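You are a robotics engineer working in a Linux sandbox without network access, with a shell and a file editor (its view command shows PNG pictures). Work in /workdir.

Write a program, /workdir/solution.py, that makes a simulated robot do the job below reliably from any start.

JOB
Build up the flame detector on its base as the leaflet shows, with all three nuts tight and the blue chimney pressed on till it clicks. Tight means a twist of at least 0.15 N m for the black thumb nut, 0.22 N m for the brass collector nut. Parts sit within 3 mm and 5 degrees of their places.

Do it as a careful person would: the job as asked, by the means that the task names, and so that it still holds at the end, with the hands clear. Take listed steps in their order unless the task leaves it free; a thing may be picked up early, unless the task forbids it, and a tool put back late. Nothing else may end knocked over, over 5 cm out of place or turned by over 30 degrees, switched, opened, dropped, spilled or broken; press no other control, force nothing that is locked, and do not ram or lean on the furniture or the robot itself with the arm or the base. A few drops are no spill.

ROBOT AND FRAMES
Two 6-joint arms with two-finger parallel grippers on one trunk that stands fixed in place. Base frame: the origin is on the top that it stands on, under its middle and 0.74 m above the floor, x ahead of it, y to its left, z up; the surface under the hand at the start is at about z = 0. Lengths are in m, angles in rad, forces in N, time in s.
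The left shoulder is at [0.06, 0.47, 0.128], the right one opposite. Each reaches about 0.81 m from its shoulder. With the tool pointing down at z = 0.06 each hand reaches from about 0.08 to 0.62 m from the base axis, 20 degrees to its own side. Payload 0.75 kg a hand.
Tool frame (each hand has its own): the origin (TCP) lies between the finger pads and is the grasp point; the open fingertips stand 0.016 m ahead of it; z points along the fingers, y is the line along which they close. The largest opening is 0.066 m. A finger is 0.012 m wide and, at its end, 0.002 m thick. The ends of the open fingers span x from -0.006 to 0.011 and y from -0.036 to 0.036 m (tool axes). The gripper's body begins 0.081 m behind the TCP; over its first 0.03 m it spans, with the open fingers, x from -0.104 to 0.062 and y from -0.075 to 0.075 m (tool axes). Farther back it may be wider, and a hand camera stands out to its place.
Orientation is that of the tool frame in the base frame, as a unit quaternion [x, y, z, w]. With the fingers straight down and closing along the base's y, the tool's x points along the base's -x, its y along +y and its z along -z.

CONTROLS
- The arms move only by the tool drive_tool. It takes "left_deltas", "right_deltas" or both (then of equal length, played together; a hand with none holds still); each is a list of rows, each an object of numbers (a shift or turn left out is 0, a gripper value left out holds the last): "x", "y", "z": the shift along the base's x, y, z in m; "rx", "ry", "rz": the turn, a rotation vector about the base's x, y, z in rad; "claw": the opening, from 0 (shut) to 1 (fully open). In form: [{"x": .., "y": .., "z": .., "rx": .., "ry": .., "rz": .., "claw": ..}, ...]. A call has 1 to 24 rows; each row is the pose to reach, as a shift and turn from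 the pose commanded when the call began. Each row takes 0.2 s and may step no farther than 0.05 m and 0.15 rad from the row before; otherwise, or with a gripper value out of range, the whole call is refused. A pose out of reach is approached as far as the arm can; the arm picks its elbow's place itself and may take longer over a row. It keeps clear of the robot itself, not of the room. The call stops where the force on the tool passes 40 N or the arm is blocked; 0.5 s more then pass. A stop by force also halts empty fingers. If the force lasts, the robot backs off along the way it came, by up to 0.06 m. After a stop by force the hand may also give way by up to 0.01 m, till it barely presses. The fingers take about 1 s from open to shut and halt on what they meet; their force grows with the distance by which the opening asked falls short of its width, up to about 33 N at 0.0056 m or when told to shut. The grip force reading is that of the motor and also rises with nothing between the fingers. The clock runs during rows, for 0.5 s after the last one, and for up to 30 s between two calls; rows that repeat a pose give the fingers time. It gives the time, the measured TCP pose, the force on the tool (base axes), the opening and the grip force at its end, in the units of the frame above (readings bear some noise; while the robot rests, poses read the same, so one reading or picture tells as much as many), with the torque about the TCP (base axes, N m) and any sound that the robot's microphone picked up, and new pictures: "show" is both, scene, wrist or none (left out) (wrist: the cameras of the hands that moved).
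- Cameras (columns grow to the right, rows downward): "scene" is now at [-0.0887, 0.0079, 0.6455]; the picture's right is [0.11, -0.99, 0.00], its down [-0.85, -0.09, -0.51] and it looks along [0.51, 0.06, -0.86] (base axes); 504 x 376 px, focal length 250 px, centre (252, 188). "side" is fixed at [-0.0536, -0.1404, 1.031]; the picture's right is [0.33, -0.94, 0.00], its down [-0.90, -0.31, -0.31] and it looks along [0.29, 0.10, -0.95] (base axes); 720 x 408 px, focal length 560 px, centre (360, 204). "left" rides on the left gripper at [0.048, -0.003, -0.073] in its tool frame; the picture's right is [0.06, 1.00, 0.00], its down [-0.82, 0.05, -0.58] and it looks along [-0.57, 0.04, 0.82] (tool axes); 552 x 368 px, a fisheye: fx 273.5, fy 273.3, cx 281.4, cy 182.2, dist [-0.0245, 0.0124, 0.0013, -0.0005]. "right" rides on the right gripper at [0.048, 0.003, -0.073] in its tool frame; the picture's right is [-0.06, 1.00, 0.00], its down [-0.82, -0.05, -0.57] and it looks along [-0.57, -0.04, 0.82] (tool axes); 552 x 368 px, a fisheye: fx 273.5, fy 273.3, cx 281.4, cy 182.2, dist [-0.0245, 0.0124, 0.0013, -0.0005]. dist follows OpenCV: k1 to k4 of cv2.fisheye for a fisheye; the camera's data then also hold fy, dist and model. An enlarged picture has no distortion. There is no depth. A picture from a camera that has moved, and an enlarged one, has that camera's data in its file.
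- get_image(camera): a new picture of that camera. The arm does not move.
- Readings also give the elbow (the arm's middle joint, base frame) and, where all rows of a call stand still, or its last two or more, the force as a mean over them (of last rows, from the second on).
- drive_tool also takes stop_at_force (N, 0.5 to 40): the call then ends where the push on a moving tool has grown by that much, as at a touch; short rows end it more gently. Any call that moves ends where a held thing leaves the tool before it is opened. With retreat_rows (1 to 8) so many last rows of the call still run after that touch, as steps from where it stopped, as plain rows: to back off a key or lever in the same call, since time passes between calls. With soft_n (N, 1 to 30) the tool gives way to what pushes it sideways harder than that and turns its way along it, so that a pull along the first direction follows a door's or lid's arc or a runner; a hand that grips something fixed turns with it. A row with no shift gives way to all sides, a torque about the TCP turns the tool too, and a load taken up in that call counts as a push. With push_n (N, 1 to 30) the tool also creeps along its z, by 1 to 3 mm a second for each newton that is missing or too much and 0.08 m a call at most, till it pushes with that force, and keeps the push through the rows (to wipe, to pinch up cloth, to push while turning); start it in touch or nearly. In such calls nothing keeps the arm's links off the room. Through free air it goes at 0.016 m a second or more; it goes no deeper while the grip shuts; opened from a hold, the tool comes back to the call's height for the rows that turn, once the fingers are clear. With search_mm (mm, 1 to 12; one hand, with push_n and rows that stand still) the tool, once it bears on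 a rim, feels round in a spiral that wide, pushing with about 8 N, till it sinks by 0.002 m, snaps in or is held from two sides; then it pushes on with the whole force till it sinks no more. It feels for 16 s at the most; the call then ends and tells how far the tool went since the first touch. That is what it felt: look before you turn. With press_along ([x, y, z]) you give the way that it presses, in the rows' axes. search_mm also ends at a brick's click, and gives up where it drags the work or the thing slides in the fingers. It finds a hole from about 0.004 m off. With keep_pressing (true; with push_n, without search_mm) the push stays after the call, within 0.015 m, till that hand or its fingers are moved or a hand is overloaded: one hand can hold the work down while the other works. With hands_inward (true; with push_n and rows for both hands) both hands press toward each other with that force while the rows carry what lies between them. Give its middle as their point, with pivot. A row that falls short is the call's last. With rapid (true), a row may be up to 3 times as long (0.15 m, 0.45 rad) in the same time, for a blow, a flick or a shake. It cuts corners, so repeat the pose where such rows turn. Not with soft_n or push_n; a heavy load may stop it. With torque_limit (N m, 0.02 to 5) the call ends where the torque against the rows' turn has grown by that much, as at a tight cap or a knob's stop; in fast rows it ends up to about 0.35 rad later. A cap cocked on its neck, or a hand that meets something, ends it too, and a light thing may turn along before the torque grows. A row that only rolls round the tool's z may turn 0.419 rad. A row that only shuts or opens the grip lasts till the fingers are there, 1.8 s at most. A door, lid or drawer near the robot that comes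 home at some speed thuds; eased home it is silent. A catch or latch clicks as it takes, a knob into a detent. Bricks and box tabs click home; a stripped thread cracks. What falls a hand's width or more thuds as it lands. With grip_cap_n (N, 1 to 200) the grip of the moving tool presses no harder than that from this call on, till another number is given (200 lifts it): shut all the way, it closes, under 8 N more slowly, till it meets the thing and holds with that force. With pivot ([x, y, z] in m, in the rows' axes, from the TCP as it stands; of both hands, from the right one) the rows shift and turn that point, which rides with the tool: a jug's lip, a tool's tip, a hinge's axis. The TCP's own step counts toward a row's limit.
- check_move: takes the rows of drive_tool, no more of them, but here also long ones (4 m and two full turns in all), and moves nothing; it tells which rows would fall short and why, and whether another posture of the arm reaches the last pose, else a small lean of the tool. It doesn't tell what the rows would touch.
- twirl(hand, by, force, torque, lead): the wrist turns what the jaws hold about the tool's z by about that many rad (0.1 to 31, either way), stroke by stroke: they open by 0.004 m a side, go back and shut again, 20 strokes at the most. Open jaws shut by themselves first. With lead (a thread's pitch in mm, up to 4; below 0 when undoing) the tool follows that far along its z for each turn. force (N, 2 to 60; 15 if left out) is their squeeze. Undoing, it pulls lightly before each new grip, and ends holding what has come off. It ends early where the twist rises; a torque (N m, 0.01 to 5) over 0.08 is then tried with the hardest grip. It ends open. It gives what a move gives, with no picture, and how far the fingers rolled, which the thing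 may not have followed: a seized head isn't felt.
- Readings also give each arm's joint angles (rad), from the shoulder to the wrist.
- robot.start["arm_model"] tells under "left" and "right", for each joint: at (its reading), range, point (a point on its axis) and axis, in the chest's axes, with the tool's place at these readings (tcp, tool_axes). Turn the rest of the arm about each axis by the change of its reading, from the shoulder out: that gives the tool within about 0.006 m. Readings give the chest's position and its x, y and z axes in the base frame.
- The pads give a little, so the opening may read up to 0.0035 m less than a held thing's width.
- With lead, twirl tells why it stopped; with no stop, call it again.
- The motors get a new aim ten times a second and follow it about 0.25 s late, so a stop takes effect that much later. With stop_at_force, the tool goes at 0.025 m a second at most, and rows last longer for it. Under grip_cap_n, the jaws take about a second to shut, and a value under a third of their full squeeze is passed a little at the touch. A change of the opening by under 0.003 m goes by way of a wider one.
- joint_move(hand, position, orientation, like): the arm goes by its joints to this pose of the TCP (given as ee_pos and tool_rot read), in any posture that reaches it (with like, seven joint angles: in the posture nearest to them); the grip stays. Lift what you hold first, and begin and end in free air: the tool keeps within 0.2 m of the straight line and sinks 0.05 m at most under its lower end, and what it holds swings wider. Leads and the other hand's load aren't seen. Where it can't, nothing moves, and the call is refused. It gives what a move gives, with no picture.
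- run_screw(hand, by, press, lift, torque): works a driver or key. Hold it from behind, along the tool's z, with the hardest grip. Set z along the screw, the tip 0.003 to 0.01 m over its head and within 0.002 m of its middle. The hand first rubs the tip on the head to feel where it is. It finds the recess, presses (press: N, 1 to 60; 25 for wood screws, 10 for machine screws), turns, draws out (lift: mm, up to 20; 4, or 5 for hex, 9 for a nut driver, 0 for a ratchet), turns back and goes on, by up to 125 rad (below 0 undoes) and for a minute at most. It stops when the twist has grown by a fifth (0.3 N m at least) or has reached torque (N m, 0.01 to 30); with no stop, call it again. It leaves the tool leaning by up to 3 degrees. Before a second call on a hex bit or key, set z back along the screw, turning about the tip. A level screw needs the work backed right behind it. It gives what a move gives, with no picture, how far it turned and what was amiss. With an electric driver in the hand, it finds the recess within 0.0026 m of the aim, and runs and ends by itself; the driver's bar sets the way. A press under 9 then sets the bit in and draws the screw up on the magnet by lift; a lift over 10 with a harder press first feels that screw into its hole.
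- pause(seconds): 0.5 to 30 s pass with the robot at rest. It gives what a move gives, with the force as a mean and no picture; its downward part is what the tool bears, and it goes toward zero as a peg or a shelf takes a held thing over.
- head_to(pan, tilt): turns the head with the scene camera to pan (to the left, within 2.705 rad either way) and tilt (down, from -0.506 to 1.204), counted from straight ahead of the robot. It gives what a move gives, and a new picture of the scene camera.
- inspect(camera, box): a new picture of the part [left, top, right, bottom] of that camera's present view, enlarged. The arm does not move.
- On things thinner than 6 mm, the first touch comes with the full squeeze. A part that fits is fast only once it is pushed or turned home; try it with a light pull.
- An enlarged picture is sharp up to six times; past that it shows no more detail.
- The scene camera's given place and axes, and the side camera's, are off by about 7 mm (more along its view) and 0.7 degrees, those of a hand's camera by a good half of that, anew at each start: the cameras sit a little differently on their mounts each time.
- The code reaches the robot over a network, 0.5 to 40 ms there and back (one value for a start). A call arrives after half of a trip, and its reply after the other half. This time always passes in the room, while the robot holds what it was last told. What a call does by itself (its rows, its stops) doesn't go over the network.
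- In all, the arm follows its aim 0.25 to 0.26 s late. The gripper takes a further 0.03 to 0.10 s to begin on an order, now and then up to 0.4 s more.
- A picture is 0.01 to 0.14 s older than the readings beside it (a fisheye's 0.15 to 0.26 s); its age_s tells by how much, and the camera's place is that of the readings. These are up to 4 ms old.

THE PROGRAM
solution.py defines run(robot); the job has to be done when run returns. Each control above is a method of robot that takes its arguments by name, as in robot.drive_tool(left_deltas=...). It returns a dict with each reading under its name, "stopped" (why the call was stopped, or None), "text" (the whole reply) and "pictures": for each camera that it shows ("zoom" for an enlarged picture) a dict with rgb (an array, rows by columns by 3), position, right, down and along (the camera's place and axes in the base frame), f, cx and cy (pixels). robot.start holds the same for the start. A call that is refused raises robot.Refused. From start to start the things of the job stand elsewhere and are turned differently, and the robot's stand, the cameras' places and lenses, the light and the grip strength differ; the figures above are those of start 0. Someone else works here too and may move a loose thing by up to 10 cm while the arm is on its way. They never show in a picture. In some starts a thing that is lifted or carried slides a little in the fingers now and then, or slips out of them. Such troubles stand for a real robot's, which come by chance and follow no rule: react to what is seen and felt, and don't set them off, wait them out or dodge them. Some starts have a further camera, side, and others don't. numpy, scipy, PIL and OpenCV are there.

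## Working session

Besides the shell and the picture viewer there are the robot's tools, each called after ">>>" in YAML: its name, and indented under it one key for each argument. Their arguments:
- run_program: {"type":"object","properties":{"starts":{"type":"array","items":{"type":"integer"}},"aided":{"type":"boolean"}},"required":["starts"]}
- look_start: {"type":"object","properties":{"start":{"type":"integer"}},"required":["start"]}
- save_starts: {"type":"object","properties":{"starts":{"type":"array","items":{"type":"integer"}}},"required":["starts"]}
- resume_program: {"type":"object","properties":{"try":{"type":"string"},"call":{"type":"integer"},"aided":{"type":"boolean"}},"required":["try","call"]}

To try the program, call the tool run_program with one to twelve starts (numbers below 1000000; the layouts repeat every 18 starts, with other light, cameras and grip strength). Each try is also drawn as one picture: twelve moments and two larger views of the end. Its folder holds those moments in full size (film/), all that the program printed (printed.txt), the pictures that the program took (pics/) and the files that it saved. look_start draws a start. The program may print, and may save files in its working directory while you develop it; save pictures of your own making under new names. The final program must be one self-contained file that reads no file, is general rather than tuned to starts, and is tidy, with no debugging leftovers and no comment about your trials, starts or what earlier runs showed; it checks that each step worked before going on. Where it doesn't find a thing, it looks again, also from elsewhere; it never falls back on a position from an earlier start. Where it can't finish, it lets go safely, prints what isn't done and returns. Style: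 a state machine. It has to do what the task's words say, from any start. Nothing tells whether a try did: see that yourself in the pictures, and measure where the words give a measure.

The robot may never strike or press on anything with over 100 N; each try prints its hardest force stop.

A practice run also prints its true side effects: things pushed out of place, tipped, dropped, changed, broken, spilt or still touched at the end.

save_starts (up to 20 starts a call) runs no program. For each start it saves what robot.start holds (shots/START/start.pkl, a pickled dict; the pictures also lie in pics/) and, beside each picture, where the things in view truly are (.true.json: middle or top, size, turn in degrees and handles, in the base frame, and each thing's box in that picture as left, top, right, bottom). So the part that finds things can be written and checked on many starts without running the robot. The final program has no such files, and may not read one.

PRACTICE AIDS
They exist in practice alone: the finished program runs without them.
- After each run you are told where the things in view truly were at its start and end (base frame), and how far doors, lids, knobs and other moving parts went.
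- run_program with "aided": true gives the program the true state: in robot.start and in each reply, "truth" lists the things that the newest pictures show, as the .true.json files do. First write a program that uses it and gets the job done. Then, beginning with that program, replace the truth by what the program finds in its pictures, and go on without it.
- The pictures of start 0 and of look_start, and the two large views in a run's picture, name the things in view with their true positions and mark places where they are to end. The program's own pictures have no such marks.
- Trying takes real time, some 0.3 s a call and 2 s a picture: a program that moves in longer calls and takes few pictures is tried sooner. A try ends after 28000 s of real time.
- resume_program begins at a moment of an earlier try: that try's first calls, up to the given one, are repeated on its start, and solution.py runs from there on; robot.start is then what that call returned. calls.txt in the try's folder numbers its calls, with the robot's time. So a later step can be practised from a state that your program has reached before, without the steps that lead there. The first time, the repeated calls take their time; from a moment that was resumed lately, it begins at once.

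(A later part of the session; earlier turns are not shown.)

```bash
cd /workdir && sed -n 330,640p src/g_job.py
```

```text
        if found is None:
            raise Setback("no hand can get a view of that place")
        self.employ(found[0], point, watched)
        self.go(*found, opening)

    def allowed_grasp(self, thing):
        """The best grasp that does not bring the hand too near the robot's own body."""
        for _ in range(12):
            grasp = self.planner.plan(self.step, thing)[1]
            if grasp is None:
                break
            arm, above = grasp.arm, grasp.tool(thing.T, grasp.rise)
            self.employ(arm, thing.middle, watched=False)
            if arm.may_pass([*self.planner.route(arm, above, grasp.opening), above, grasp.tool(thing.T, -2 * MM)]):
                return grasp
            self.planner.failures.append((arm, grasp.tool(thing.T), np.inf))
        raise Setback(f"no hand can get at the {thing.kind.name}")

    def reach_for(self, thing):
        """Brings an open hand over the part and has it look again, until the part lies as planned. Gives the grasp."""
        for _ in range(3):
            grasp, planned = self.allowed_grasp(thing), thing.T
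            self.go(grasp.arm, grasp.tool(thing.T, grasp.rise + 10 * MM), grasp.opening)
            if self.examine(rough=False):
                if length(gap(planned, thing.T)[:3]) < 11 * MM and length(gap(planned, thing.T)[3:]) < 12 * DEG:
                    return grasp
            elif not self.examine(rough=True):
                break
        raise self.doubt()

    def doubt(self):
        """The setback of a part that is not where it was seen; the next survey will pass over that place."""
        self.scene.doubted.append(self.thing)
        return Setback(f"the {self.thing.kind.name} is not where it was seen")

    def withdraw(self, arm, goal):
        if length(gap(arm.tool, goal)[:3]) > 0.03:
            self.go(arm, goal, FULL_OPENING)

    def parking(self, arm):
        return pose([0.25, np.sign(arm.shoulder[1]) * 0.45, 0.22], DOWN)

    def park(self):
        for arm in self.arms:
            self.withdraw(arm, self.parking(arm))

    def employ(self, arm, point, watched):
        """Makes this the working arm. The other watches the assembly from its own side, or keeps out of the way."""
        if arm is not self.arm:
            self.arm, self.other, self.link = arm, self.arm, -self.link
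        base, there = self.world.base[:3, 3], self.other.tool[:3, 3]
        towards = self.other.outward(base)
        post = pose([*(base - 0.28 * level(towards))[:2], 0.16], about_z(towards) @ about_y(-0.4) @ DOWN)
        if watched:
            self.withdraw(self.other, post)
        elif length((there - point)[:2]) < 0.27 or length((there - base)[:2]) < 0.25:
            self.withdraw(self.other, post if length((post[:3, 3] - point)[:2]) > 0.27 else self.parking(self.other))

    def holding(self):
        return self.arm.squeeze > 4 and abs(self.arm.opening + 1.5 * MM - self.thing.kind.width) < 3.5 * MM

    def lift(self):
        """Lifts the held part off the table, or clear of the assembly."""
        points = apply(self.arm.tool @ self.held, self.thing.kind.points)
        at_assembly = BASE.distance(apply(inv(self.world.base), points * [1, 1, 0] + 0.01 * Z)).min() < 0
        clear = self.step.clear + BASE_FEET + 12 * MM - points[:, 2].min()
        self.arm.rise(max(0.01, clear) if at_assembly else 0.025)

    def lay(self, goal):
        """Lowers the held part onto the table with the tool at this pose, and lets it go."""
        arm, thing = self.arm, self.thing
        self.employ(arm, goal[:3, 3], watched=False)
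        self.go(arm, shifted(goal, 15 * MM * Z))
        for _ in range(2):
            if arm.tool[2, 3] > goal[2, 3] + 2 * MM:
                arm.push(-Z * (arm.tool[2, 3] - goal[2, 3] + 4 * MM), 5)
        thing.T, thing.caught = arm.tool @ self.held, False
        self.world.loose.append(thing)
        self.let_go(thing.T)

    def let_go(self, T):
        """Opens the fingers and lifts them clear of the part at this pose."""
        arm, kind = self.arm, self.thing.kind
        self.held = None
        arm.grip(kind.width + 8 * MM)
        grasp = Grasp(arm, Thing(kind, T), inv(arm.tool) @ T, arm.opening)
        arm.rise(grasp.rise + 14 * MM, grasp.up)
        arm.approach(shifted(arm.tool, 10 * MM * Z), opening=FULL_OPENING)

    def straddle(self):
        """Brings open fingers down round the part that has been set on the assembly, from straight above.
        Gives the hand's place for the part on its seat, its height for the part as it is now, and the angle through
        which it can roll."""
        step, kind = self.step, self.step.kind
        arm, T, span = self.planner.turning(step)
        rise = self.thing.points[:, 2].max() - apply(self.world.base @ T, FINGERTIP * Z)[2] + 4 * MM
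        self.employ(arm, self.world.base[:3, 3], watched=True)
        self.go(arm, shifted(self.world.base @ T, (rise + 10 * MM) * Z), kind.width + 9 * MM)
        found = self.observe_placed()
        if found is None:
            raise Setback(f"the {kind.name} is no longer on the assembly")
        self.thing.T = found
        offset = apply(self.seated(found), kind.waist) - apply(step.seat, kind.waist)
        lowest = self.base @ shifted(T, offset * [1, 1, 0])
        arm.pin_command()
        arm.settle(shifted(lowest, rise * Z), 0.6 * MM, 6)
        height = lowest[2, 3] + max(0.0, offset[2] - 2 * MM)
        if arm.push(-Z * (arm.tool[2, 3] - height - 2 * MM), 8)["stopped"] or arm.tool[2, 3] > height + 6 * MM:
            raise Setback(f"the fingers do not get down round the {kind.name}")
        return lowest[:3, 3], height, span

    def off_centre(self, place):
        return length((self.arm.tool[:3, 3] - place)[:2])

    def tighten(self, span, idle, place):
        """Turns on by small steps with the hardest grip until the twist is well over what is asked, or is over it time
        and again while the pads slip. Gives up on a nut that turns freely after all. Gives the angle rolled."""
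        asked, rolled, twists = self.step.twist, 0.0, [0.0]
        if not self.holding():
            raise Setback(f"the {self.thing.kind.name} is no longer between the fingers")
        while rolled < span - 0.1 and not self.fast and self.off_centre(place) < 6 * MM \
                and (len(twists) < 5 or max(twists[-3:]) > 0.4 * asked):
            turn = np.clip((1.6 * asked - twists[-1]) / 2.5, 0.03, 0.1)
            twists.append(self.arm.roll([(0, turn)]) - idle)
            rolled += turn
            self.fast = twists[-1] > 1.5 * asked or len(twists) > 10 and sorted(twists)[-4] > 1.2 * asked
        return rolled

    # ----- Seeing

    def solve_offsets(self, sightings, rough):
        """Fits the joints' offsets of both arms, and the base's place, to the hands' sightings of the base."""
        def base_at(values):
            return pose(rough[:3, 3] + [*values[12:14], 0], about_z(values[14]) @ rough[:3, :3])

        def errors(values):
            offsets = dict(zip(self.arms, values[:12].reshape(2, 6)))
            misses = [gap(arm.forward(q + offsets[arm]), base_at(values) @ tool) / np.repeat([2 * MM, 0.6 * DEG], 3)
                      for arm, q, tool in sightings]
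            return np.concatenate([*misses, values / np.repeat([3 * DEG, 9 * MM, 1.2 * DEG], [12, 2, 1])])
        values = least_squares(errors, np.zeros(15), loss="soft_l1", f_scale=2).x
        self.arms[0].offsets, self.arms[1].offsets = values[:12].reshape(2, 6)
        self.world.base = base_at(values)

    def examine(self, rough):
        """The working hand's camera finds the loose part in work near where it is thought to be."""
        arm, thing, kind = self.arm, self.thing, self.thing.kind
        screens = [arm.hand(), (self.world.assembly(), self.world.base)]
        if rough:
            around = thing.points if kind.keyed else thing.middle + grid(*[[-0.5, 0.5]] * 3) * kind.radius
            view, belief = arm.look(around, 16 * MM), Belief(6 * MM, 10 * DEG, point=kind.middle)
            found = locate(view, kind.body, kind.spins(thing.T) + kind.ways_to_lie(thing.middle), 16 * MM, belief,
                           screens, 1, 10, lambda T: T if thing.caught else self.world.rested(kind, T, view.eye))
            for _ in range(2):
                guesses = [U for T in kind.rocked(found.T) for U in nearer_and_farther(view, T)]
                found = best([found, locate(view, kind.body, guesses, 8 * MM, belief, screens, 1, 6)])
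        else:
            view = arm.look(thing.points, 6 * MM)
            found = locate(view, kind.body, kind.spins(thing.T), 6 * MM,
                           Belief(2 * MM, [2 * DEG, 2 * DEG, 4 * DEG], point=kind.middle), screens, 2, 4)
        found.support *= in_sight(view, kind.body, found.T, screens) if rough else 1
        seen = shows(view, kind, found, arm.hand())
        if seen:
            thing.T = kind.upright(found.T)
        return seen

    def find_held(self, view, T):
        """The held part in the working hand's view; it may have slid or swung between the pads."""
        arm, kind = self.arm, self.thing.kind
        belief = self.held_belief()
        found = locate(view, kind.body, [T], 4 * MM, belief, [arm.hand()])
        if found.support < 0.45:
            waist = pose(apply(T, kind.waist), arm.tool[:3, :3])
            swung = [waist @ pose(R=about_y(a)) @ inv(waist) @ T for a in np.arange(-40, 41, 10) * DEG]
            guesses = [U for T in swung for U in nearer_and_farther(view, T, (0.96, 1, 1.04))]
            farther = locate(view, kind.body, guesses, 8 * MM, belief, [arm.hand()], 1, 8)
            found = farther if farther.support > found.support + 0.08 else found
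        return found

    def held_belief(self):
        return Belief(np.array([2, 0.6, 2]) * MM, np.array([1.5, 3, 2]) * DEG, self.arm.tool[:3, :3],
                      self.thing.kind.waist)

    def take_views(self, focus):
        """Each hand's pictures of the whole assembly and of the focus points, in the working arm's frame."""
        shots = [np.vstack([apply(self.world.base, BASE_CORNERS), focus])] + [focus] * (not self.step.kind.keyed)
        own = [self.arm.look(points, 6 * MM) for points in shots]
        watching = [self.other.look(points - self.link, 9 * MM) for points in shots]
        return own, [view.placed(shifted(view.T, self.link)) for view in watching]

    def find_assembly(self, view, screens, guesses, turns):
        """The assembly near one of these poses; failing that, farther off and turned by these angles (degrees)."""
        body = self.world.assembly()
        found = best([fit([view], body, T, ABOUT_THERE, screens) for T in guesses]
                     + [locate(view, body, guesses, 8 * MM, ABOUT_THERE, screens, 1)])
        if found.support < 0.45:
            guesses = [guesses[0] @ pose(R=about_z(turn * DEG)) for turn in turns]
            found = best([found, locate(view, body, guesses, 0.025, ABOUT_THERE, screens, 2)])
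        return found

    def align(self, own, watching, poses):
        """Finds the assembly, behind the step's part at these poses, in both hands' views. Gives the watching views
        with their camera moved so that the two agree."""
        screens = [self.arm.hand()] + [(self.step.kind.body, T) for T in poses]
        known, any_turn = self.world.base, range(-15, 16, 3)
        watched = self.find_assembly(watching[0], screens, [known], any_turn)
        if watched.support < SEEN:
            watching, mine = [], self.find_assembly(own[0], screens, [known], any_turn)
        else:
            guesses = [T for T in (watched.T, known) if length(gap(T, watched.T)[3:]) < 3.5 * DEG]
            mine = self.find_assembly(own[0], screens, guesses, (0, -2, 2))
        if mine.support < SEEN or watching and length(gap(mine.T, watched.T)[3:]) > 6 * DEG:
            raise Setback("the hand's camera does not find the assembly")
        self.base = mine.T
        if watching:
            self.link = np.clip(self.link + gap(watched.T, mine.T)[:3], -12 * MM, 12 * MM)
        return [view.placed(mine.T @ inv(watched.T) @ view.T) for view in watching]

    def refine(self, own, watching, T, belief, shifts=(np.zeros(3),)):
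        """Fits the assembly and the step's part in all views at once, starting with the base shifted in these ways."""
        bodies, fits = (self.world.assembly(), self.step.kind.body), []
        for number, shift in enumerate(shifts):
            base, moved = shifted(self.base, shift), [view.placed(shifted(view.T, shift)) for view in watching]
            found = fit_pair(own, moved, bodies, [base, T, base], [ABOUT_THERE, belief, ABOUT_THERE], [self.arm.hand()],
                             (10, 6, 4, 3, 2, 2))
            fits.append((found[2].support + 0.02 * (number == 0), found))
        base, part, _ = max(fits, key=lambda pair: pair[0])[1]
        self.base, self.world.base = base.T, levelled(base.T, BASE_FEET)
        return part

    def observe_held(self):
        """Both cameras see the held part over the assembly. A wide part hides much of it from the hand's own camera,
        so the watching camera also has a say in where the base is."""
        arm, step, kind = self.arm, self.step, self.step.kind
        if not self.holding():
            raise Setback("the part slipped out of the fingers")
        T, belief = arm.tool @ self.held, self.held_belief()
        own, watching = self.take_views(np.vstack([apply(T, kind.points), self.target(step.entry - 4 * MM)[:3, 3]]))
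        found = self.find_held(own[-1], T)
        T = found.T if found.support > SEEN else T
        watching = self.align(own, watching, [T])
        screens = [arm.hand(), (self.world.assembly(), self.base)]
        if not kind.keyed:
            ray = unit(T[:3, 3] - own[0].eye)
            T = best(fit(own[-1:] + watching[-1:], kind.body, shifted(T, ray * along), belief, screens, (6, 4, 3, 2), T)
                     for along in np.array([0, -1.5, 1.5, -3, 3]) * MM).T
        shifts = [(T - seen)[:3, 3] for view in watching[-1:] for _, seen in slide(view, kind.body, T, 12 * MM, screens)]
        shifts = [np.zeros(3)] + [shift for shift in shifts if length(shift) > MM]
        found = self.refine(own, watching, T, belief, shifts)
        if found.support < LIKELY:
            raise Setback(f"the {kind.name} is not to be seen in the fingers")
        self.held = inv(arm.tool) @ found.T

    def observe_placed(self):
        """Both cameras look for the step's part at its seat or above it. Gives its pose, if it is there."""
        step, kind = self.step, self.step.kind
        ends = [self.world.base @ step.raised(z) for z in (step.seat[2, 3], min(step.entry, step.let_go + 6 * MM))]
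        own, watching = self.take_views(np.vstack([apply(T, kind.points) for T in ends]))
        watching = self.align(own, watching, ends)
        close, screens = own[-1:] + watching[-1:], [self.arm.hand(), (self.world.assembly(), self.base)]
        belief = Belief(np.array([1.5, 1.5, 2]) * MM, np.array([3, 3, 5]) * DEG, point=kind.middle)
        guesses = [self.target(z) for z in np.arange(step.seat[2, 3], step.entry + 2 * MM, 3 * MM)]
        guesses = guesses if kind.keyed else [U for T in guesses for U in kind.spins(T)]
        hits = [(score + sum(more for view in watching[-1:] for more, _ in slide(view, kind.body, U, MM, screens)), U, T)
                for T in guesses for score, U in slide(own[-1], kind.body, T, 2.5 * MM, screens)]
        hits.sort(key=lambda hit: -hit[0])
        found = best([Fit(guesses[0])] + [fit(close, kind.body, start, belief, screens, (16, 10, 6, 4, 3, 2), T)
                                          for _, U, T in hits[:3] for start in (U, T)])
        if found.support > LIKELY:
            found = self.refine(own, watching, found.T, belief)
        there = found.support > (SURE if kind.keyed else 1.2 * SEEN) and shows(own[-1], kind, found, self.arm.hand())
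        return found.T if there else None

    def target(self, z):
        """The pose of the step's part at this height over its mate."""
        step = self.step
        aside = self.world.fitted[step.mate].T[:3, 3] * [1, 1, 0] if step.mate is not None else 0
        return self.base @ shifted(step.raised(z), aside)

    def seated(self, T):
        return inv(self.base) @ T

    def aside(self, T):
        """How far a part, posed on the base, is from the line down to its seat; a wide part, at its farther end."""
        ends = grid([0], [-0.048, 0.048] if self.step.kind.keyed else [0], [0])
        return np.linalg.norm((apply(T, ends) - apply(self.seated(self.target(0)), ends))[:, :2], axis=1).max()

    def in_place(self, T):
        """The likeliest pose on the base of a fitted part that was seen at this one: the fits leave it little play."""
        seat = self.seated(self.target(self.step.seat[2, 3]))
        shift, turn = np.clip(0.6 * (T - seat)[:3, 3] * [1, 1, 0], -0.5 * MM, 0.5 * MM), heading(T[:3, 0])
        return pose(seat[:3, 3] + shift * (not self.step.twist), about_z(0.6 * turn if self.step.kind.keyed else turn))


def run(robot):
    Job(robot).run()
```

```bash
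cd /workdir && cat src/e_plan.py
```

```text
# ---------------------------------------------------------------------------
# What stands on the table, and planning the hands' poses among it
# ---------------------------------------------------------------------------

ROOMY = 8 * MM
NOTHING = (np.inf, None)
SIGHTS = grid([-0.008, 0.008], [-0.008, 0.008], [0.0, 0.015])


class Backdrop:
    """What stands behind the work, known by the line where it begins on the table: it is taken to be both a wall as
    high as the tub and a board that leans back like the leaflet."""

    def __init__(self, ys=(0.0,), xs=(1.0,)):
        self.ys, self.xs, self.corners = ys, xs, grid([0.3, 1], [-0.7, 0.7], [0])

    def distance(self, points):
        beyond, z = points[:, 0] - np.interp(points[:, 1], self.ys, self.xs), points[:, 2]
        wall = np.maximum(-beyond, z - 78 * MM)
        board = np.maximum(z * np.sin(27 * DEG) - beyond * np.cos(27 * DEG), z - 0.27)
        return np.minimum(wall, board)

    def hides(self, points, eye):
        """Whether the lines of sight to these points meet the table behind where it begins."""
        ground = eye + (points - eye) * eye[2] / np.maximum(eye[2] - points[:, 2:], 1e-3)
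        return ground[:, 0] > np.interp(ground[:, 1], self.ys, self.xs) - 3 * MM


class World:
    def __init__(self, arms):
        self.base, self.fitted, self.loose, self.boards, self.backdrop = None, [], [], [], Backdrop()
        self.robot = [(POLE, np.eye(4))] + [(ARM_FOOT, pose([*arm.shoulder[:2], 0])) for arm in arms]

    def assembly(self):
        """The base with what is fitted to it, in the base's frame."""
        return Body(*BASE.members, *[(thing.kind.body, thing.T) for thing in self.fitted])

    def missing(self, kind):
        """How many parts of a kind are neither fitted nor known to lie about."""
        return sum(step.kind is kind for step in STEPS) - sum(thing.kind is kind for thing in self.fitted + self.loose)

    def fixtures(self):
        return self.boards + ([(self.assembly(), self.base)] if self.base is not None else [])

    def ground(self, point):
        """The height of what a part at this place would lie on."""
        column = grid([point[0]], [point[1]], np.arange(52.5, 0, -1) * MM)
        inside = np.zeros(len(column), bool)
        for body, T in self.fixtures():
            if length(T[:2, 3] - point[:2]) < 0.14:
                inside |= body.distance(apply(inv(T), column)) < 0
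        return column[inside, 2].max(initial=-0.5 * MM) + 0.5 * MM

    def met(self, eye, ray, height):
        """The point on a line of sight that is this high over what lies beneath it."""
        point = eye + ray * (height - eye[2]) / ray[2]
        return point + ray * self.ground(point) / ray[2]

    def hovering(self, kind, T):
        """How far a part at this pose is above what lies beneath its lowest side."""
        points = apply(T, kind.points)
        lowest = points[:, 2].min()
        return lowest - self.ground(points[points[:, 2] < lowest + 2 * MM].mean(0))

    def rested(self, kind, T, eye):
        """The pose moved along the line of sight until the part lies on something."""
        for _ in range(2):
            ray = apply(T, kind.middle) - eye
            T = shifted(T, -ray * self.hovering(kind, T) / ray[2])
        return T

    def spare(self, points, margins, without=None):
        """The least room that these points have beyond their margins."""
        least = min(ROOMY, (np.minimum(points[:, 2], self.backdrop.distance(points)) - margins).min())
        solids = [(body, T, T[:2, 3], 0.14) for body, T in self.robot + self.fixtures()]
        solids += [(thing.kind.body, thing.T, thing.middle[:2], thing.kind.radius)
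                   for thing in self.loose if thing is not without]
        for body, T, centre, radius in solids:
            near = np.hypot(*(points[:, :2] - centre).T) < radius + margins + ROOMY
            if body is not POLE:
                near &= points[:, 2] < 0.19
            if near.any():
                least = min(least, (body.distance(apply(inv(T), points[near])) - margins[near]).min())
        return least

    def room(self, T, opening, without=None, load=np.zeros((0, 3))):
        """The room that a hand has at this pose, with these points of a load in the tool frame."""
        points = np.vstack([hand_points(round(opening, 3)), load])
        return self.spare(apply(T, points), MM + 0.06 * np.linalg.norm(points - FINGERTIP * Z, axis=1), without)


def cramp(room):
    """The cost of having only this much room."""
    return np.inf if room < -3.5 * MM else (max(0, 5 * MM - room) / (4 * MM)) ** 2


def strain(arm, T):
    """The cost of a tool pose: near the joints' limits, leaning, or with the camera looking from low down."""
    q = arm.joints(T)
    leeway, lean = arm.leeway(q), np.arccos(np.clip(-T[2, 2], -1, 1))
    if leeway < 0.08:
        return np.inf
    sight = T[2, :3] @ [0.45, 0, -0.89]
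    return 5 * max(0, 0.35 - leeway) + (lean / 0.7) ** 2 + 0.04 * q[5] ** 2 + 3 * max(0, 0.5 - sight)


def cheapest(options, further, patience=np.inf):
    """Of (cost, option) pairs, the best (cost, result) once further(option) has given more cost and the result."""
    winner = NOTHING
    for tried, (cost, option) in enumerate(sorted(options, key=lambda pair: pair[0])):
        if cost >= winner[0] or (tried > patience and winner is not NOTHING):
            break
        more, result = further(option)
        if cost + more < winner[0]:
            winner = cost + more, result
    return winner


def hold_of(kind, turn, lean, depth):
    """The part's pose in the tool frame for a grasp turned about the part's axis and leaning from it."""
    return inv(pose(kind.waist, about_z(turn) @ about_y(lean) @ DOWN) @ pose([-kind.aside, 0, depth - FINGERTIP]))


def squeezed(kind, held):
    """The pose in the tool frame that a part takes up once the pads press on it."""
    across = heading(held[1, :3])
    R = swing(held[:3, :3] @ level(across + kind.off_flat(across)), Y) @ held[:3, :3]
    return pose(apply(held, kind.waist) * [1, 0, 1] - R @ kind.waist, R)


def fitting(kind, target, held, like):
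    """The tool pose that brings a held part to the target; a round part keeps the tool turned much as like is."""
    if kind.keyed:
        return target @ inv(held)
    R = like[:3, :3] @ held[:3, :3]
    return pose(target[:3, 3], swing(R[:, 2], target[:3, 2]) @ R) @ inv(held)


def on_table(kind, R):
    """The pose of a part that is turned so and touches the table, with its middle over the origin."""
    T = pose(-R @ kind.middle, R)
    return shifted(T, -apply(T, kind.points)[:, 2].min() * Z)


def layings(kind, held):
    """Ways to lay a held part on the table, upright or on its side, as (cost, tool pose, the part's pose at rest).
    A squat part may be let go short of that pose and falls the rest of the way."""
    rests = [(0, np.eye(3))]
    if not kind.keyed and not kind.two_ended:
        rests += [(8, about_y(np.pi / 2) @ about_z(side * np.pi / 2 - heading(held[1, :3]))) for side in (1, -1)]
    for cost, R in rests:
        pointing = R @ held[2, :3]
        for short in np.array([0, 15, 28] if kind.radius < kind.width else [0]) * DEG:
            T = on_table(kind, rot(unit(np.cross(pointing, -Z)) * min(short, angle(pointing, -Z))) @ R) @ inv(held)
            if apply(T, hand_points(round(kind.width + 8 * MM, 3)))[:, 2].min() > -MM:
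                yield cost + 4 * short, T, on_table(kind, R)


def nearly_from_the_top(arm, held):
    return (0, None) if angle(held[:3, 2], -Z) < 62 * DEG else NOTHING


class Grasp:
    """A way to take a part: the arm, the part's pose in its tool, the opening, and the way in from above."""

    def __init__(self, arm, thing, held, opening):
        self.arm, self.held, self.opening = arm, held, min(opening, FULL_OPENING)
        T = thing.T @ inv(held)
        self.up = unit(Z - T[:3, 1] * T[2, 1])
        self.rise = (thing.points @ self.up).max() - (apply(T, hand_points(0)[-360:]) @ self.up).min() + 4 * MM

    def tool(self, T, above=0.0):
        return shifted(T @ inv(self.held), self.up * above)


class Planner:
    def __init__(self, world, arms):
        self.world, self.arms = world, arms
        self.failures = []      # (arm, tool pose, cost) of grasps that have failed

    def mistrust(self, arm, T):
        return sum(cost for other, U, cost in self.failures
                   if other is arm and length((T - U)[:3, 3]) < 15 * MM and np.trace(T[:3, :3].T @ U[:3, :3]) > 2.8)

    def seating(self, arm, step, held, without=None):
        """The best tool pose for letting a held part go on the assembly, with the place in the camera's sight."""
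        target, assembly = self.world.base @ step.raised(step.let_go), self.world.assembly()
        poses = [target @ pose(R=about_z(turn)) @ inv(held) for turn in all_round(1 if step.kind.keyed else 24)]

        def further(T):
            above = shifted(T, (step.clear - step.let_go + 25 * MM) * Z)
            if arm.leeway(arm.joints(above)) < 0:
                return NOTHING
            eye = apply(inv(self.world.base) @ T, arm.mount[:3, 3])
            blind = assembly.hides(apply(step.raised(step.entry), SIGHTS), eye).mean()
            return cramp(self.world.room(T, step.kind.width + 8 * MM, without)) + 5 * blind, T
        return cheapest([(1.5 * strain(arm, T), T) for T in poses], further)

    def spots(self, thing):
        """Free places on the table, near the base, for putting a part down."""
        places = grid(np.arange(0.09, 0.4, 0.02), np.arange(-0.28, 0.29, 0.02), [0.02])
        places = places[np.hypot(places[:, 0], places[:, 1]) > 0.15]
        places = places[np.argsort(np.linalg.norm(places - self.world.base[:3, 3], axis=1))]
        ring = np.array([level(a) * share for a in all_round(12) for share in (0.5, 1)]) * (thing.kind.radius + 0.02)
        found = []
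        for place in places:
            points = place + ring - 12 * MM * Z
            if len(found) < 10 and all(length(place - other) > 0.05 for other in found) \
                    and self.world.spare(points, np.zeros(len(points)), thing) > 2 * MM:
                found.append(place)
        return found

    def resting(self, arm, step, thing, held, spots, known):
        """The best pose at which to let a held part go on the table, so that it is easier to fit from there."""
        options = []
        for cost, T, rest in layings(thing.kind, held):
            for number, spot in enumerate(spots):
                for turn in all_round(12):
                    there = pose(spot * [1, 1, 0], about_z(turn))
                    key = number, turn if thing.kind.keyed or rest[2, 2] < 0.5 else None
                    options.append((cost + strain(arm, there @ T), (there @ T, key, there @ rest)))

        def further(option):
            T, key, rest = option
            cost = cramp(self.world.room(T, thing.kind.width + 8 * MM, thing))
            if cost < np.inf and key not in known:
                laid = Thing(thing.kind, rest)
                known[key] = (self.direct(step, laid, thing) if rest[2, 2] > 0.5 else
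                              self.grasping(laid, nearly_from_the_top, thing))[0]
            return (cost + known[key], T) if cost < np.inf else NOTHING
        return cheapest(options, further, patience=25)

    def parting(self, arm, thing, held):
        """A pose for laying a held part on the table just as it hangs."""
        options = []
        for spot in self.spots(thing):
            for turn in all_round(12):
                T = pose(spot, about_z(turn) @ arm.tool[:3, :3])
                T = shifted(T, -apply(T, np.vstack([apply(held, thing.kind.points), hand_points(0)]))[:, 2].min() * Z)
                options.append((min(50, strain(arm, T)), T))
        return cheapest(options, lambda T: (min(20, cramp(self.world.room(T, arm.opening + 8 * MM))), T))[1]

    def grasping(self, thing, onward, without):
        """The best grasp, counting the cost of going on with it: onward(arm, held)."""
        kind = thing.kind
        hovering = self.world.hovering(kind, thing.T)
        T = shifted(thing.T, -hovering * Z) if abs(hovering) < 4 * MM else thing.T
        start = heading(T[2, :3]) if abs(T[2, 2]) < 0.97 and not len(kind.flats) else 0.0
        options, known = [], {}
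        for turn in start + all_round(24):
            off_flat = abs(kind.off_flat(turn + np.pi / 2))
            slope = abs(T[2, :3] @ level(turn + np.pi / 2))
            if off_flat > (0.01 if kind.keyed else 1) or slope > 0.7:
                continue
            for lean in np.array([0, 12, 24, 36, 48, 60, 75, 90, 110, 130, 150]) * DEG:
                for signed in {lean, -lean}:
                    for depth in kind.depths:
                        held = hold_of(kind, turn, signed, depth)
                        tool = T @ inv(held)
                        cost = 0.3 * lean + 2 * off_flat + 6 * slope + 1.5 * (kind.depths[0] / depth - 1)
                        key = signed, depth, turn if kind.keyed else 0
                        if tool[2, 2] < -0.4:
                            options += [(cost + strain(arm, tool) + self.mistrust(arm, tool), (arm, held, key))
                                        for arm in self.arms]

        def further(option):
            arm, held, key = option
            if kind.body.distance(apply(inv(held), hand_points(round(kind.width + 3 * MM, 3)))).min() < 0.4 * MM:
                return NOTHING
            choices = []
            for narrow, play in enumerate((15 * MM, 9 * MM)):
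                grasp = Grasp(arm, Thing(kind, T), held, kind.width + play)
                choices.append((cramp(self.world.room(grasp.tool(T), grasp.opening, without)) + 0.5 * narrow, grasp))
            cost, grasp = min(choices, key=lambda pair: pair[0])
            above = grasp.tool(T, grasp.rise)
            q = arm.joints(above) + arm.run_up(above)
            if cost == np.inf or arm.leeway(q) < 0:
                return NOTHING
            cost += min(3, cramp(self.world.room(arm.forward(q), grasp.opening, without)))
            if (arm, key) not in known:
                known[arm, key] = onward(arm, held)[0]
            return cost + known[arm, key], grasp
        return cheapest(options, further)

    def direct(self, step, thing, without):
        return self.grasping(thing, lambda arm, held: self.seating(arm, step, held, without), without)

    def plan(self, step, thing):
        """The best grasp for fitting a part, or failing that for moving it to where it can be fitted from."""
        cost, grasp = self.direct(step, thing, thing)
        if thing.kind.two_ended and thing.T[2, 2] < 0.3:
            turned = Thing(thing.kind, thing.T @ thing.kind.end_over_end)
            if self.direct(step, turned, thing)[0] < cost:
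                thing.T, (cost, grasp) = turned.T, self.direct(step, turned, thing)
        if grasp is None:
            spots, known = self.spots(thing), {}
            cost, grasp = self.grasping(thing, lambda arm, held: self.resting(arm, step, thing, held, spots, known),
                                        thing)
        if grasp is None:
            cost, grasp = self.grasping(thing, lambda arm, held: (30, None), thing)
        return cost, grasp

    def turning(self, step):
        """The arm, its tool's pose in the base's frame and the angle through which it can roll from there, for taking
        a part on its seat from straight above."""
        kind, options = step.kind, []
        for arm in self.arms:
            outward = arm.outward(self.world.base[:3, 3]) - heading(self.world.base[:3, 0])
            poses = [step.seat @ inv(hold_of(kind, outward + turn, 0, kind.depths[0] + MM))
                     for turn in np.arange(150, -151, -5) * DEG]
            costs = np.array([strain(arm, self.world.base @ T) + min(9, cramp(
                self.world.room(self.world.base @ T, kind.width + 7 * MM) + 2 * MM)) for T in poses])
            for count in range(6, 31, 2) if step.twist else (0,):
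                options += [(costs[k:k + count + 1].max() + (20 / count if count else 0), (arm, poses[k], count * 5 * DEG))
                            for k in range(len(poses) - count)]
        return min(options, key=lambda pair: pair[0])[1]

    def viewpoint(self, arms, point, distance, turn=0.0, least_lean=0.0):
        """The best arm and pose for looking at a point from this far beyond the tool, turned from the plain view."""
        options = []
        for arm in arms:
            for lean in least_lean + np.array([0, 15, 30]) * DEG:
                for aside in wrap(all_round(12)):
                    R = about_z(arm.outward(point)) @ about_y(-lean) @ about_z(turn + aside) @ DOWN
                    for back in (0, 0.03, 0.06):
                        T = pose(point - R @ [-0.01, 0, distance + back], R)
                        options.append((strain(arm, T) + abs(aside) + 20 * back, (arm, T)))
        return cheapest(options, lambda option: (cramp(self.world.room(option[1], 0.05) - 3 * MM), option))

    def route(self, arm, goal, opening, load=np.zeros((0, 3))):
        """Poses through which the hand gets over to above the goal, no higher than it must."""
        start = arm.tool
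        halfway = arm.forward((arm.joints(start) + arm.joints(goal)) / 2)
        hanging = max((np.vstack([hand_points(0), load]) @ -T[2, :3]).max() for T in (start, goal))
        options = []
        for height in hanging + np.arange(0.06, 0.23, 0.02):
            ends = [shifted(T, max(0, height - T[2, 3]) * Z) for T in (start, goal)]
            detour = pose([0.21, (start[1, 3] + goal[1, 3]) / 2, max(T[2, 3] for T in ends)], halfway[:3, :3])
            options += [(10 * height, ends), (10 * height + 1, [ends[0], detour, ends[1]])]

        def further(poses):
            postures = [arm.joints(poses[0])] + [q for a, b in zip(poses, poses[1:]) for q in arm.line(a, b)]
            room = min(self.world.room(arm.forward(q), opening, None, load) for q in postures)
            return ((ROOMY - room) / (2 * MM)) ** 2 + 30 * max(0, -min(map(arm.leeway, postures))), poses
        return [shifted(T, SLACK * Z) for T in cheapest(options, further)[1]]
```

```bash
cd /workdir && cat dev/hov.py && cat dev/tt.py && cat dev/ed.py && cat dev/hooks.py && ls runs | tail -30
```

```text
"""hov.py run...: where the part is at the first look over its place"""
import sys,re
clear=[48,68,68,56,56,94,102,129.5,129.5,129.5]; place={3:(8,-48),4:(8,48)}
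rows={}
for run in sys.argv[1:]:
    st=None
    for l in open(f'/workdir/runs/{run}/trace.txt'):
        m=re.search(r'== (\w+) (\d+)',l)
        if m: prev,st=st,(m[1],int(m[2]))
        m=re.search(r' obs .*? p \[(.*?)\]',l)
        if m and st[0]=='HOVER' and prev[0]=='CARRY':
            p=list(map(float,m[1].split())); x,y=place.get(st[1],(0,0)); rows.setdefault(st[1],[]).append('%d(%d)'%(p[2]-clear[st[1]],((p[0]-x)**2+(p[1]-y)**2)**.5))
for k,v in sorted(rows.items()): print(k,' '.join(v))
"""tt.py run... : the strokes round each tightening"""
import sys,re
for run in sys.argv[1:]:
    L=[l for l in open(f'/workdir/runs/{run}/trace.txt')]; out=[]
    for l in L:
        m=re.search(r'^(\d+)\s+roll \[(.*?)\] M (\S+) w (\S+) tcp \[(.*?)\] F .*? g (\d+).*?(?:TRUE \[(.*?)\] yaw (-?\d+))?(?: tilt.*)?$',l.strip())
        if m:
            p=list(map(float,m[5].split())); t=list(map(float,m[7].split())) if m[7] else [0,0,0]
            out.append(('r',int(m[1]),m[2],float(m[3]),float(m[4]),p[0]-t[0],p[1]-t[1],int(m[6]),int(m[8] or 0)))
        elif 'tighten' in l or 'between' in l or '== SCREW' in l: out.append(('t',l.strip()[:70]))
    for k,o in enumerate(out):
        if o[0]!='t' or 'SCREW' in o[1]: continue
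        a=k-1
        while a>=0 and out[a][0]=='r' and out[a][2].count('(')==1: a-=1
        s=' '.join('%s%.2f/%d/(%.0f,%.0f)'%('S' if r[2].count('(')==2 else '',r[3],r[8],r[5],r[6]) for r in out[max(a-2,0):k] if r[0]=='r')
        print(run[4:],o[1][:45],'g',out[k-1][7] if out[k-1][0]=='r' else '',s)
def sub(f,old,new,n=1):
    p='/workdir/src/'+f; s=open(p).read(); assert s.count(old)>=1,('missing',f,old[:60]); assert n!=1 or s.count(old)==1,('many',f,old[:60]); open(p,'w').write(s.replace(old,new))
def between(f,a,b,new):
    p='/workdir/src/'+f; s=open(p).read(); i=s.index(a); j=s.index(b,i); open(p,'w').write(s[:i]+new+s[j:])


# ---- dev only: trace ----
import traceback as _tb, pickle as _pickle, time as _time
np.set_printoptions(precision=1,suppress=True,linewidth=250)
_trace=open('trace.txt','w'); _job=[None]; _last={}; _states=[]
def _n(): return len(_job[0].robot.log)-1
def _say(*a): print(_n(),*a,file=_trace,flush=True)
def _draw(view,items,screens=()):
    im=view.rgb[:,:,::-1].copy()
    for k,(body,T) in enumerate(items):
        _,px,n=outline(view,body,T,[*screens,*items[:k],*items[k+1:]],step=5)
        if len(px)==0: continue
        off,cl=nearest_edges(view,px,n,2)
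        for p,o,c in zip(px,off,cl): cv2.circle(im,(int(p[0]*16),int(p[1]*16)),12,(0,255,0) if c>0.4 and abs(o)<1 else (0,0,255),-1,cv2.LINE_AA,4)
    return im
def _save(name,ims): cv2.imwrite('%04d_%s.jpg'%(_n(),name),np.hstack([cv2.resize(i,(440,440),interpolation=cv2.INTER_AREA) for i in ims]),[1,85])
def _true(j,name,near):
    for n,kw,r in j.robot.log[::-1]:
        T=[t for t in r.get('truth') or [] if t['name']==name]
        if T:
            t=min(T,key=lambda t:length(np.array(t['centre'])-near)); return np.array(t['centre']),t['yaw'],t['tilt']
        if n=='drive_tool': return None
def _tr(j,near=None):
    t=_true(j,j.step.kind.name,j.arm.tool[:3,3] if near is None else near); b=_true(j,'detector base',0)
    if t is None or b is None: return ''
    B=pose([*b[0][:2],0.004],about_z((b[1]+90)*DEG))
    return 'TRUE %s yaw %d tilt %d base %s %d'%(apply(inv(B),t[0])/MM-j.step.kind.middle[2]/MM*Z,t[1]-b[1],t[2],b[0][:2]/MM,b[1])
def _wrap(cls,name,after,before=None):
    f=getattr(cls,name)
    def g(self,*a,**k):
        pre=None
        try: pre=before(self,*a,**k) if before else None
        except Exception: _say('HOOK',_tb.format_exc()[-300:])
        try: r=f(self,*a,**k)
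        except (ValueError,IndexError,TypeError,AttributeError,KeyError): _say('EXC',name,_tb.format_exc()[-700:]); raise
        try: after(self,r,pre,*a,**k)
        except Exception: _say('HOOK',_tb.format_exc()[-300:])
        return r
    g.__name__=name; setattr(cls,name,g)
def _pp(T): return 'p %s tilt %.1f yaw %.1f'%(T[:3,3]/MM,angle(T[:3,2],Z)/DEG,heading(T[:3,0])/DEG)
def _t(j): return [r['t'] for n,k,r in j.robot.log if 't' in r][-1]
def _dump(j,what):
    th=lambda t:None if t is None else (t.kind.name,t.T.copy(),t.caught)
    _states.append(dict(i=_n(),what=what,side=j.arm.side,link=j.link,base=j.base,wbase=j.world.base,held=j.held,thing=th(j.thing),fitted=[th(t) for t in j.world.fitted],loose=[th(t) for t in j.world.loose],
        boards=[(b is HOUSING_BOARD,T) for b,T in j.world.boards],backdrop=(j.world.backdrop.ys,j.world.backdrop.xs),corr=j.scene.correction,fast=j.fast,tries=j.tries,setbacks=list(j.setbacks),
        arms=[{k:v for k,v in a.__dict__.items() if k not in('robot','lens')} for a in j.arms]))
_wrap(Job,'__init__',lambda j,r,p,robot:_job.__setitem__(0,j))
for _s in('survey','calibrate','choose','search','pick','carry','hover','insert','set_down','check','screw','press','recover','finish','give_up'):
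    _wrap(Job,_s,lambda *a:None,lambda j,_s=_s:(_say('==',_s.upper(),len(j.world.fitted),j.arm.side,'t',_t(j)),_dump(j,_s)))
_wrap(Job,'solve_offsets',lambda j,r,p,s,b:len(s) in(4,8) and _say('offsets',j.arms[0].offsets/DEG,j.arms[1].offsets/DEG,'base',j.world.base[:2,3]/MM,round(heading(j.world.base[:3,0])/DEG,1)))
_locate=locate
def locate(view,body,guesses,radius,belief,screens=(),*a,**k):
    f=_locate(view,body,guesses,radius,belief,screens,*a,**k); _last['loc']=(view,body,f,screens); return f
_fit_pair=fit_pair
def fit_pair(own,watching,bodies,poses,*a):
    r=_fit_pair(own,watching,bodies,poses,*a)
    if 'pair' not in _last or r[2].support>_last['pair'][3][2].support+0.02: _last['pair']=(own,[v.placed(r[2].T@inv(poses[2])@v.T) for v in watching],bodies,r)
    return r
def _parts(sc,r,p,view,kinds,screens=(),caught=False):
    w=sc.world; j=_job[0]; im=view.rgb[:,:,::-1].copy(); s=''
    for b,T in w.robot+w.fixtures()+[(t.kind.body,t.T) for t in w.loose]:
        for q in outline(view,b,T,step=3)[1]: cv2.circle(im,(int(q[0]),int(q[1])),1,(0,255,0),-1)
    cv2.imwrite('%04d_scene.jpg'%_n(),im,[1,80])
    for t in w.loose:
        if t.kind in kinds:
            tt=_true(j,t.kind.name,t.middle); s+=' %s %s %.0f'%(t.kind.name.split()[-1][:4],((t.middle-(tt[0] if tt else 0))/MM).round().astype(int),angle(t.T[:3,2],Z)/DEG)+('/%d'%tt[2] if tt else '?')
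    _say('parts',s,'MISSING' if any(w.missing(k) for k in kinds) else '',[k.name for k in kinds if w.missing(k)])
_wrap(Scene,'find_parts',_parts)
def _examined(j,r,T,rough):
    v,b,f,sc=_last['loc']; _save('exam',[_draw(v,[(b,f.T)],sc)]); m=apply(f.T,j.thing.kind.middle); t=_true(j,j.thing.kind.name,m)
    _say('exam',j.thing.kind.name,r,'%.2f'%f.support,'mid',m/MM,'tilt %.0f'%(angle(f.T[:3,2],Z)/DEG),'moved',(m-apply(T,j.thing.kind.middle))/MM,*(('err',(m-t[0])/MM,'tilt',t[2]) if t else ()))
_wrap(Job,'examine',_examined,lambda j,rough:(_dump(j,'examine%d'%rough),j.thing.T)[1])
def _planned(p,r,t0,step,thing):
    g=r[1]
    _say('plan %.1f'%r[0],*((g.arm.side,'lean %.0f'%(angle(g.held[:3,2],-Z)/DEG),'tool',g.tool(thing.T)[:3,2].round(2).tolist(),'open %.0f'%(g.opening/MM)) if g else ()),'cpu %.1f'%(_time.process_time()-t0))
_wrap(Planner,'plan',_planned,lambda *a:_time.process_time())
def _held(j): return 'held %s axis %s'%(apply(j.held,j.thing.kind.waist)/MM,j.held[:2,2]/DEG)
def _carried(j,r,h):
    v,b,f,sc=_last['loc']; _save('held',[_draw(v,[(b,j.arm.tool@j.held)],sc)]); _say('in hand %.2f'%f.support,_held(j),'change',gap(h,j.held)[:3]/MM,gap(h,j.held)[3:]/DEG,'w %.1f'%(j.arm.opening/MM))
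_wrap(Job,'carry',_carried,lambda j:j.held)
def _viewed(j,r,p,f): _last.update(views=r,sup=[]); _last.pop('pair',None)
_wrap(Job,'take_views',_viewed)
_wrap(Job,'find_assembly',lambda j,r,p,*a:_last['sup'].append(round(float(r.support),2)))
def _shot(j,name):
    if 'pair' in _last:
        own,watching,bodies,r=_last['pair']; _last['sup'].append(tuple(round(float(f.support),2) for f in r[:2]))
        _save(name,[_draw(v,[(bodies[0],r[0].T),(bodies[1],r[1].T)],[j.arm.hand()]) for v in own+watching])
    else: _save(name,[v.rgb[:,:,::-1] for v in sum(_last['views'],[])])
_wrap(Job,'refine',lambda j,r,p,*a:_shot(j,'obs' if j.held is not None else 'placed'))
def _observed(j,r,h):
    T=j.arm.tool@j.held; _say('obs',_last['sup'],_pp(j.seated(T)),'change',gap(h,j.held)[:3]/MM,gap(h,j.held)[3:]/DEG,_tr(j))
_wrap(Job,'observe_held',_observed,lambda j:(_dump(j,'observe_held'),j.held)[1])
def _placed(j,r,p):
    if 'pair' not in _last: _shot(j,'placed')
    _say('placed',_last['sup'],'NONE' if r is None else _pp(j.seated(r)),_tr(j,j.target(j.step.seat[2,3])[:3,3]))
_wrap(Job,'observe_placed',_placed,lambda j:_dump(j,'observe_placed'))
def _settled(a,r,n,goal,within,tries,straight=0,point=np.zeros(3)):
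    _say('  settle calls',_n()-n,'miss',(apply(goal,point)-apply(a.tool,point))/MM,gap(a.tool,goal)[3:]/DEG)
_wrap(Arm,'settle',_settled,lambda *a,**k:_n())
def _extra(r): return [l[:90] for l in r['text'].split('\n') if l.strip() and not l.startswith(('left_','right_','chest','head','t:','left joints','right joints','stops so'))]
_wrap(Arm,'push',lambda a,r,T,shift,force:_say('  push',shift/MM,'went',gap(T,a.tool)[:3]/MM,'F',a.force,'w %.1f'%(a.opening/MM),_extra(r),_tr(_job[0])),lambda a,*x:a.tool)
_wrap(Arm,'rise',lambda a,r,T,h,way=Z:_say('  rise %.0f'%(h/MM),'went',gap(T,a.tool)[:3]/MM,'w %.1f'%(a.opening/MM),_extra(a.robot.log[-1][2])),lambda a,*x:a.tool)
def _rolled(a,r,p,strokes,force=200,sink=0):
    j=_job[0]; _say('  roll',[(round(o/MM),round(float(t),2)) for o,t in strokes],'M %.2f'%r,'w %.1f'%(a.opening/MM),'tcp',j.seated(a.tool)[:3,3]/MM,'F',a.force,'g %.0f'%a.squeeze,_extra(a.robot.log[-1][2]),_tr(j))
_wrap(Arm,'roll',_rolled)
_wrap(Job,'tighten',lambda j,r,p,span,idle,place:_say('  tighten rolled %.2f'%r,'fast',j.fast,'idle %.2f'%idle))
_print=print
def print(*a,**k):
    if 'file' not in k and _job[0] is not None: _print(_n(),'##',*a,file=_trace,flush=True)
    if 'file' in k or 'is done' not in str(a[0]): _print(*a,**k)
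_wrap(Arm,'may_pass',lambda a,r,t0,poses:r or _say('  GUARD',a.robot.log[-1][2]['text'][:150],'wall %.1f'%(_time.time()-t0)),lambda *a:_time.time())
013_start0
013_start1
013_start12
013_start13
013_start3
013_start4
013_start6
013_start7
014_start20
014_start23
014_start24
014_start25
014_start26
014_start27
014_start28
014_start29
014_start32
014_start33
014_start34
014_start35
015_start16
016_start24
016_start25
016_start26
016_start27
016_start31
016_start32
016_start33
016_start34
016_start35
```

```bash
cd /workdir && python3 dev/hov.py runs/016_* 2>&1 | head -120; python3 dev/tt.py runs/016_* 2>&1 | head -80
```

```text
Traceback (most recent call last):
  File "/workdir/dev/hov.py", line 7, in <module>
    for l in open(f'/workdir/runs/{run}/trace.txt'):
             ~~~~^^^^^^^^^^^^^^^^^^^^^^^^^^^^^^^^^^
FileNotFoundError: [Errno 2] No such file or directory: '/workdir/runs/runs/016_start24/trace.txt'
Traceback (most recent call last):
  File "/workdir/dev/tt.py", line 4, in <module>
    L=[l for l in open(f'/workdir/runs/{run}/trace.txt')]; out=[]
                  ~~~~^^^^^^^^^^^^^^^^^^^^^^^^^^^^^^^^^^
FileNotFoundError: [Errno 2] No such file or directory: '/workdir/runs/runs/016_start24/trace.txt'
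```

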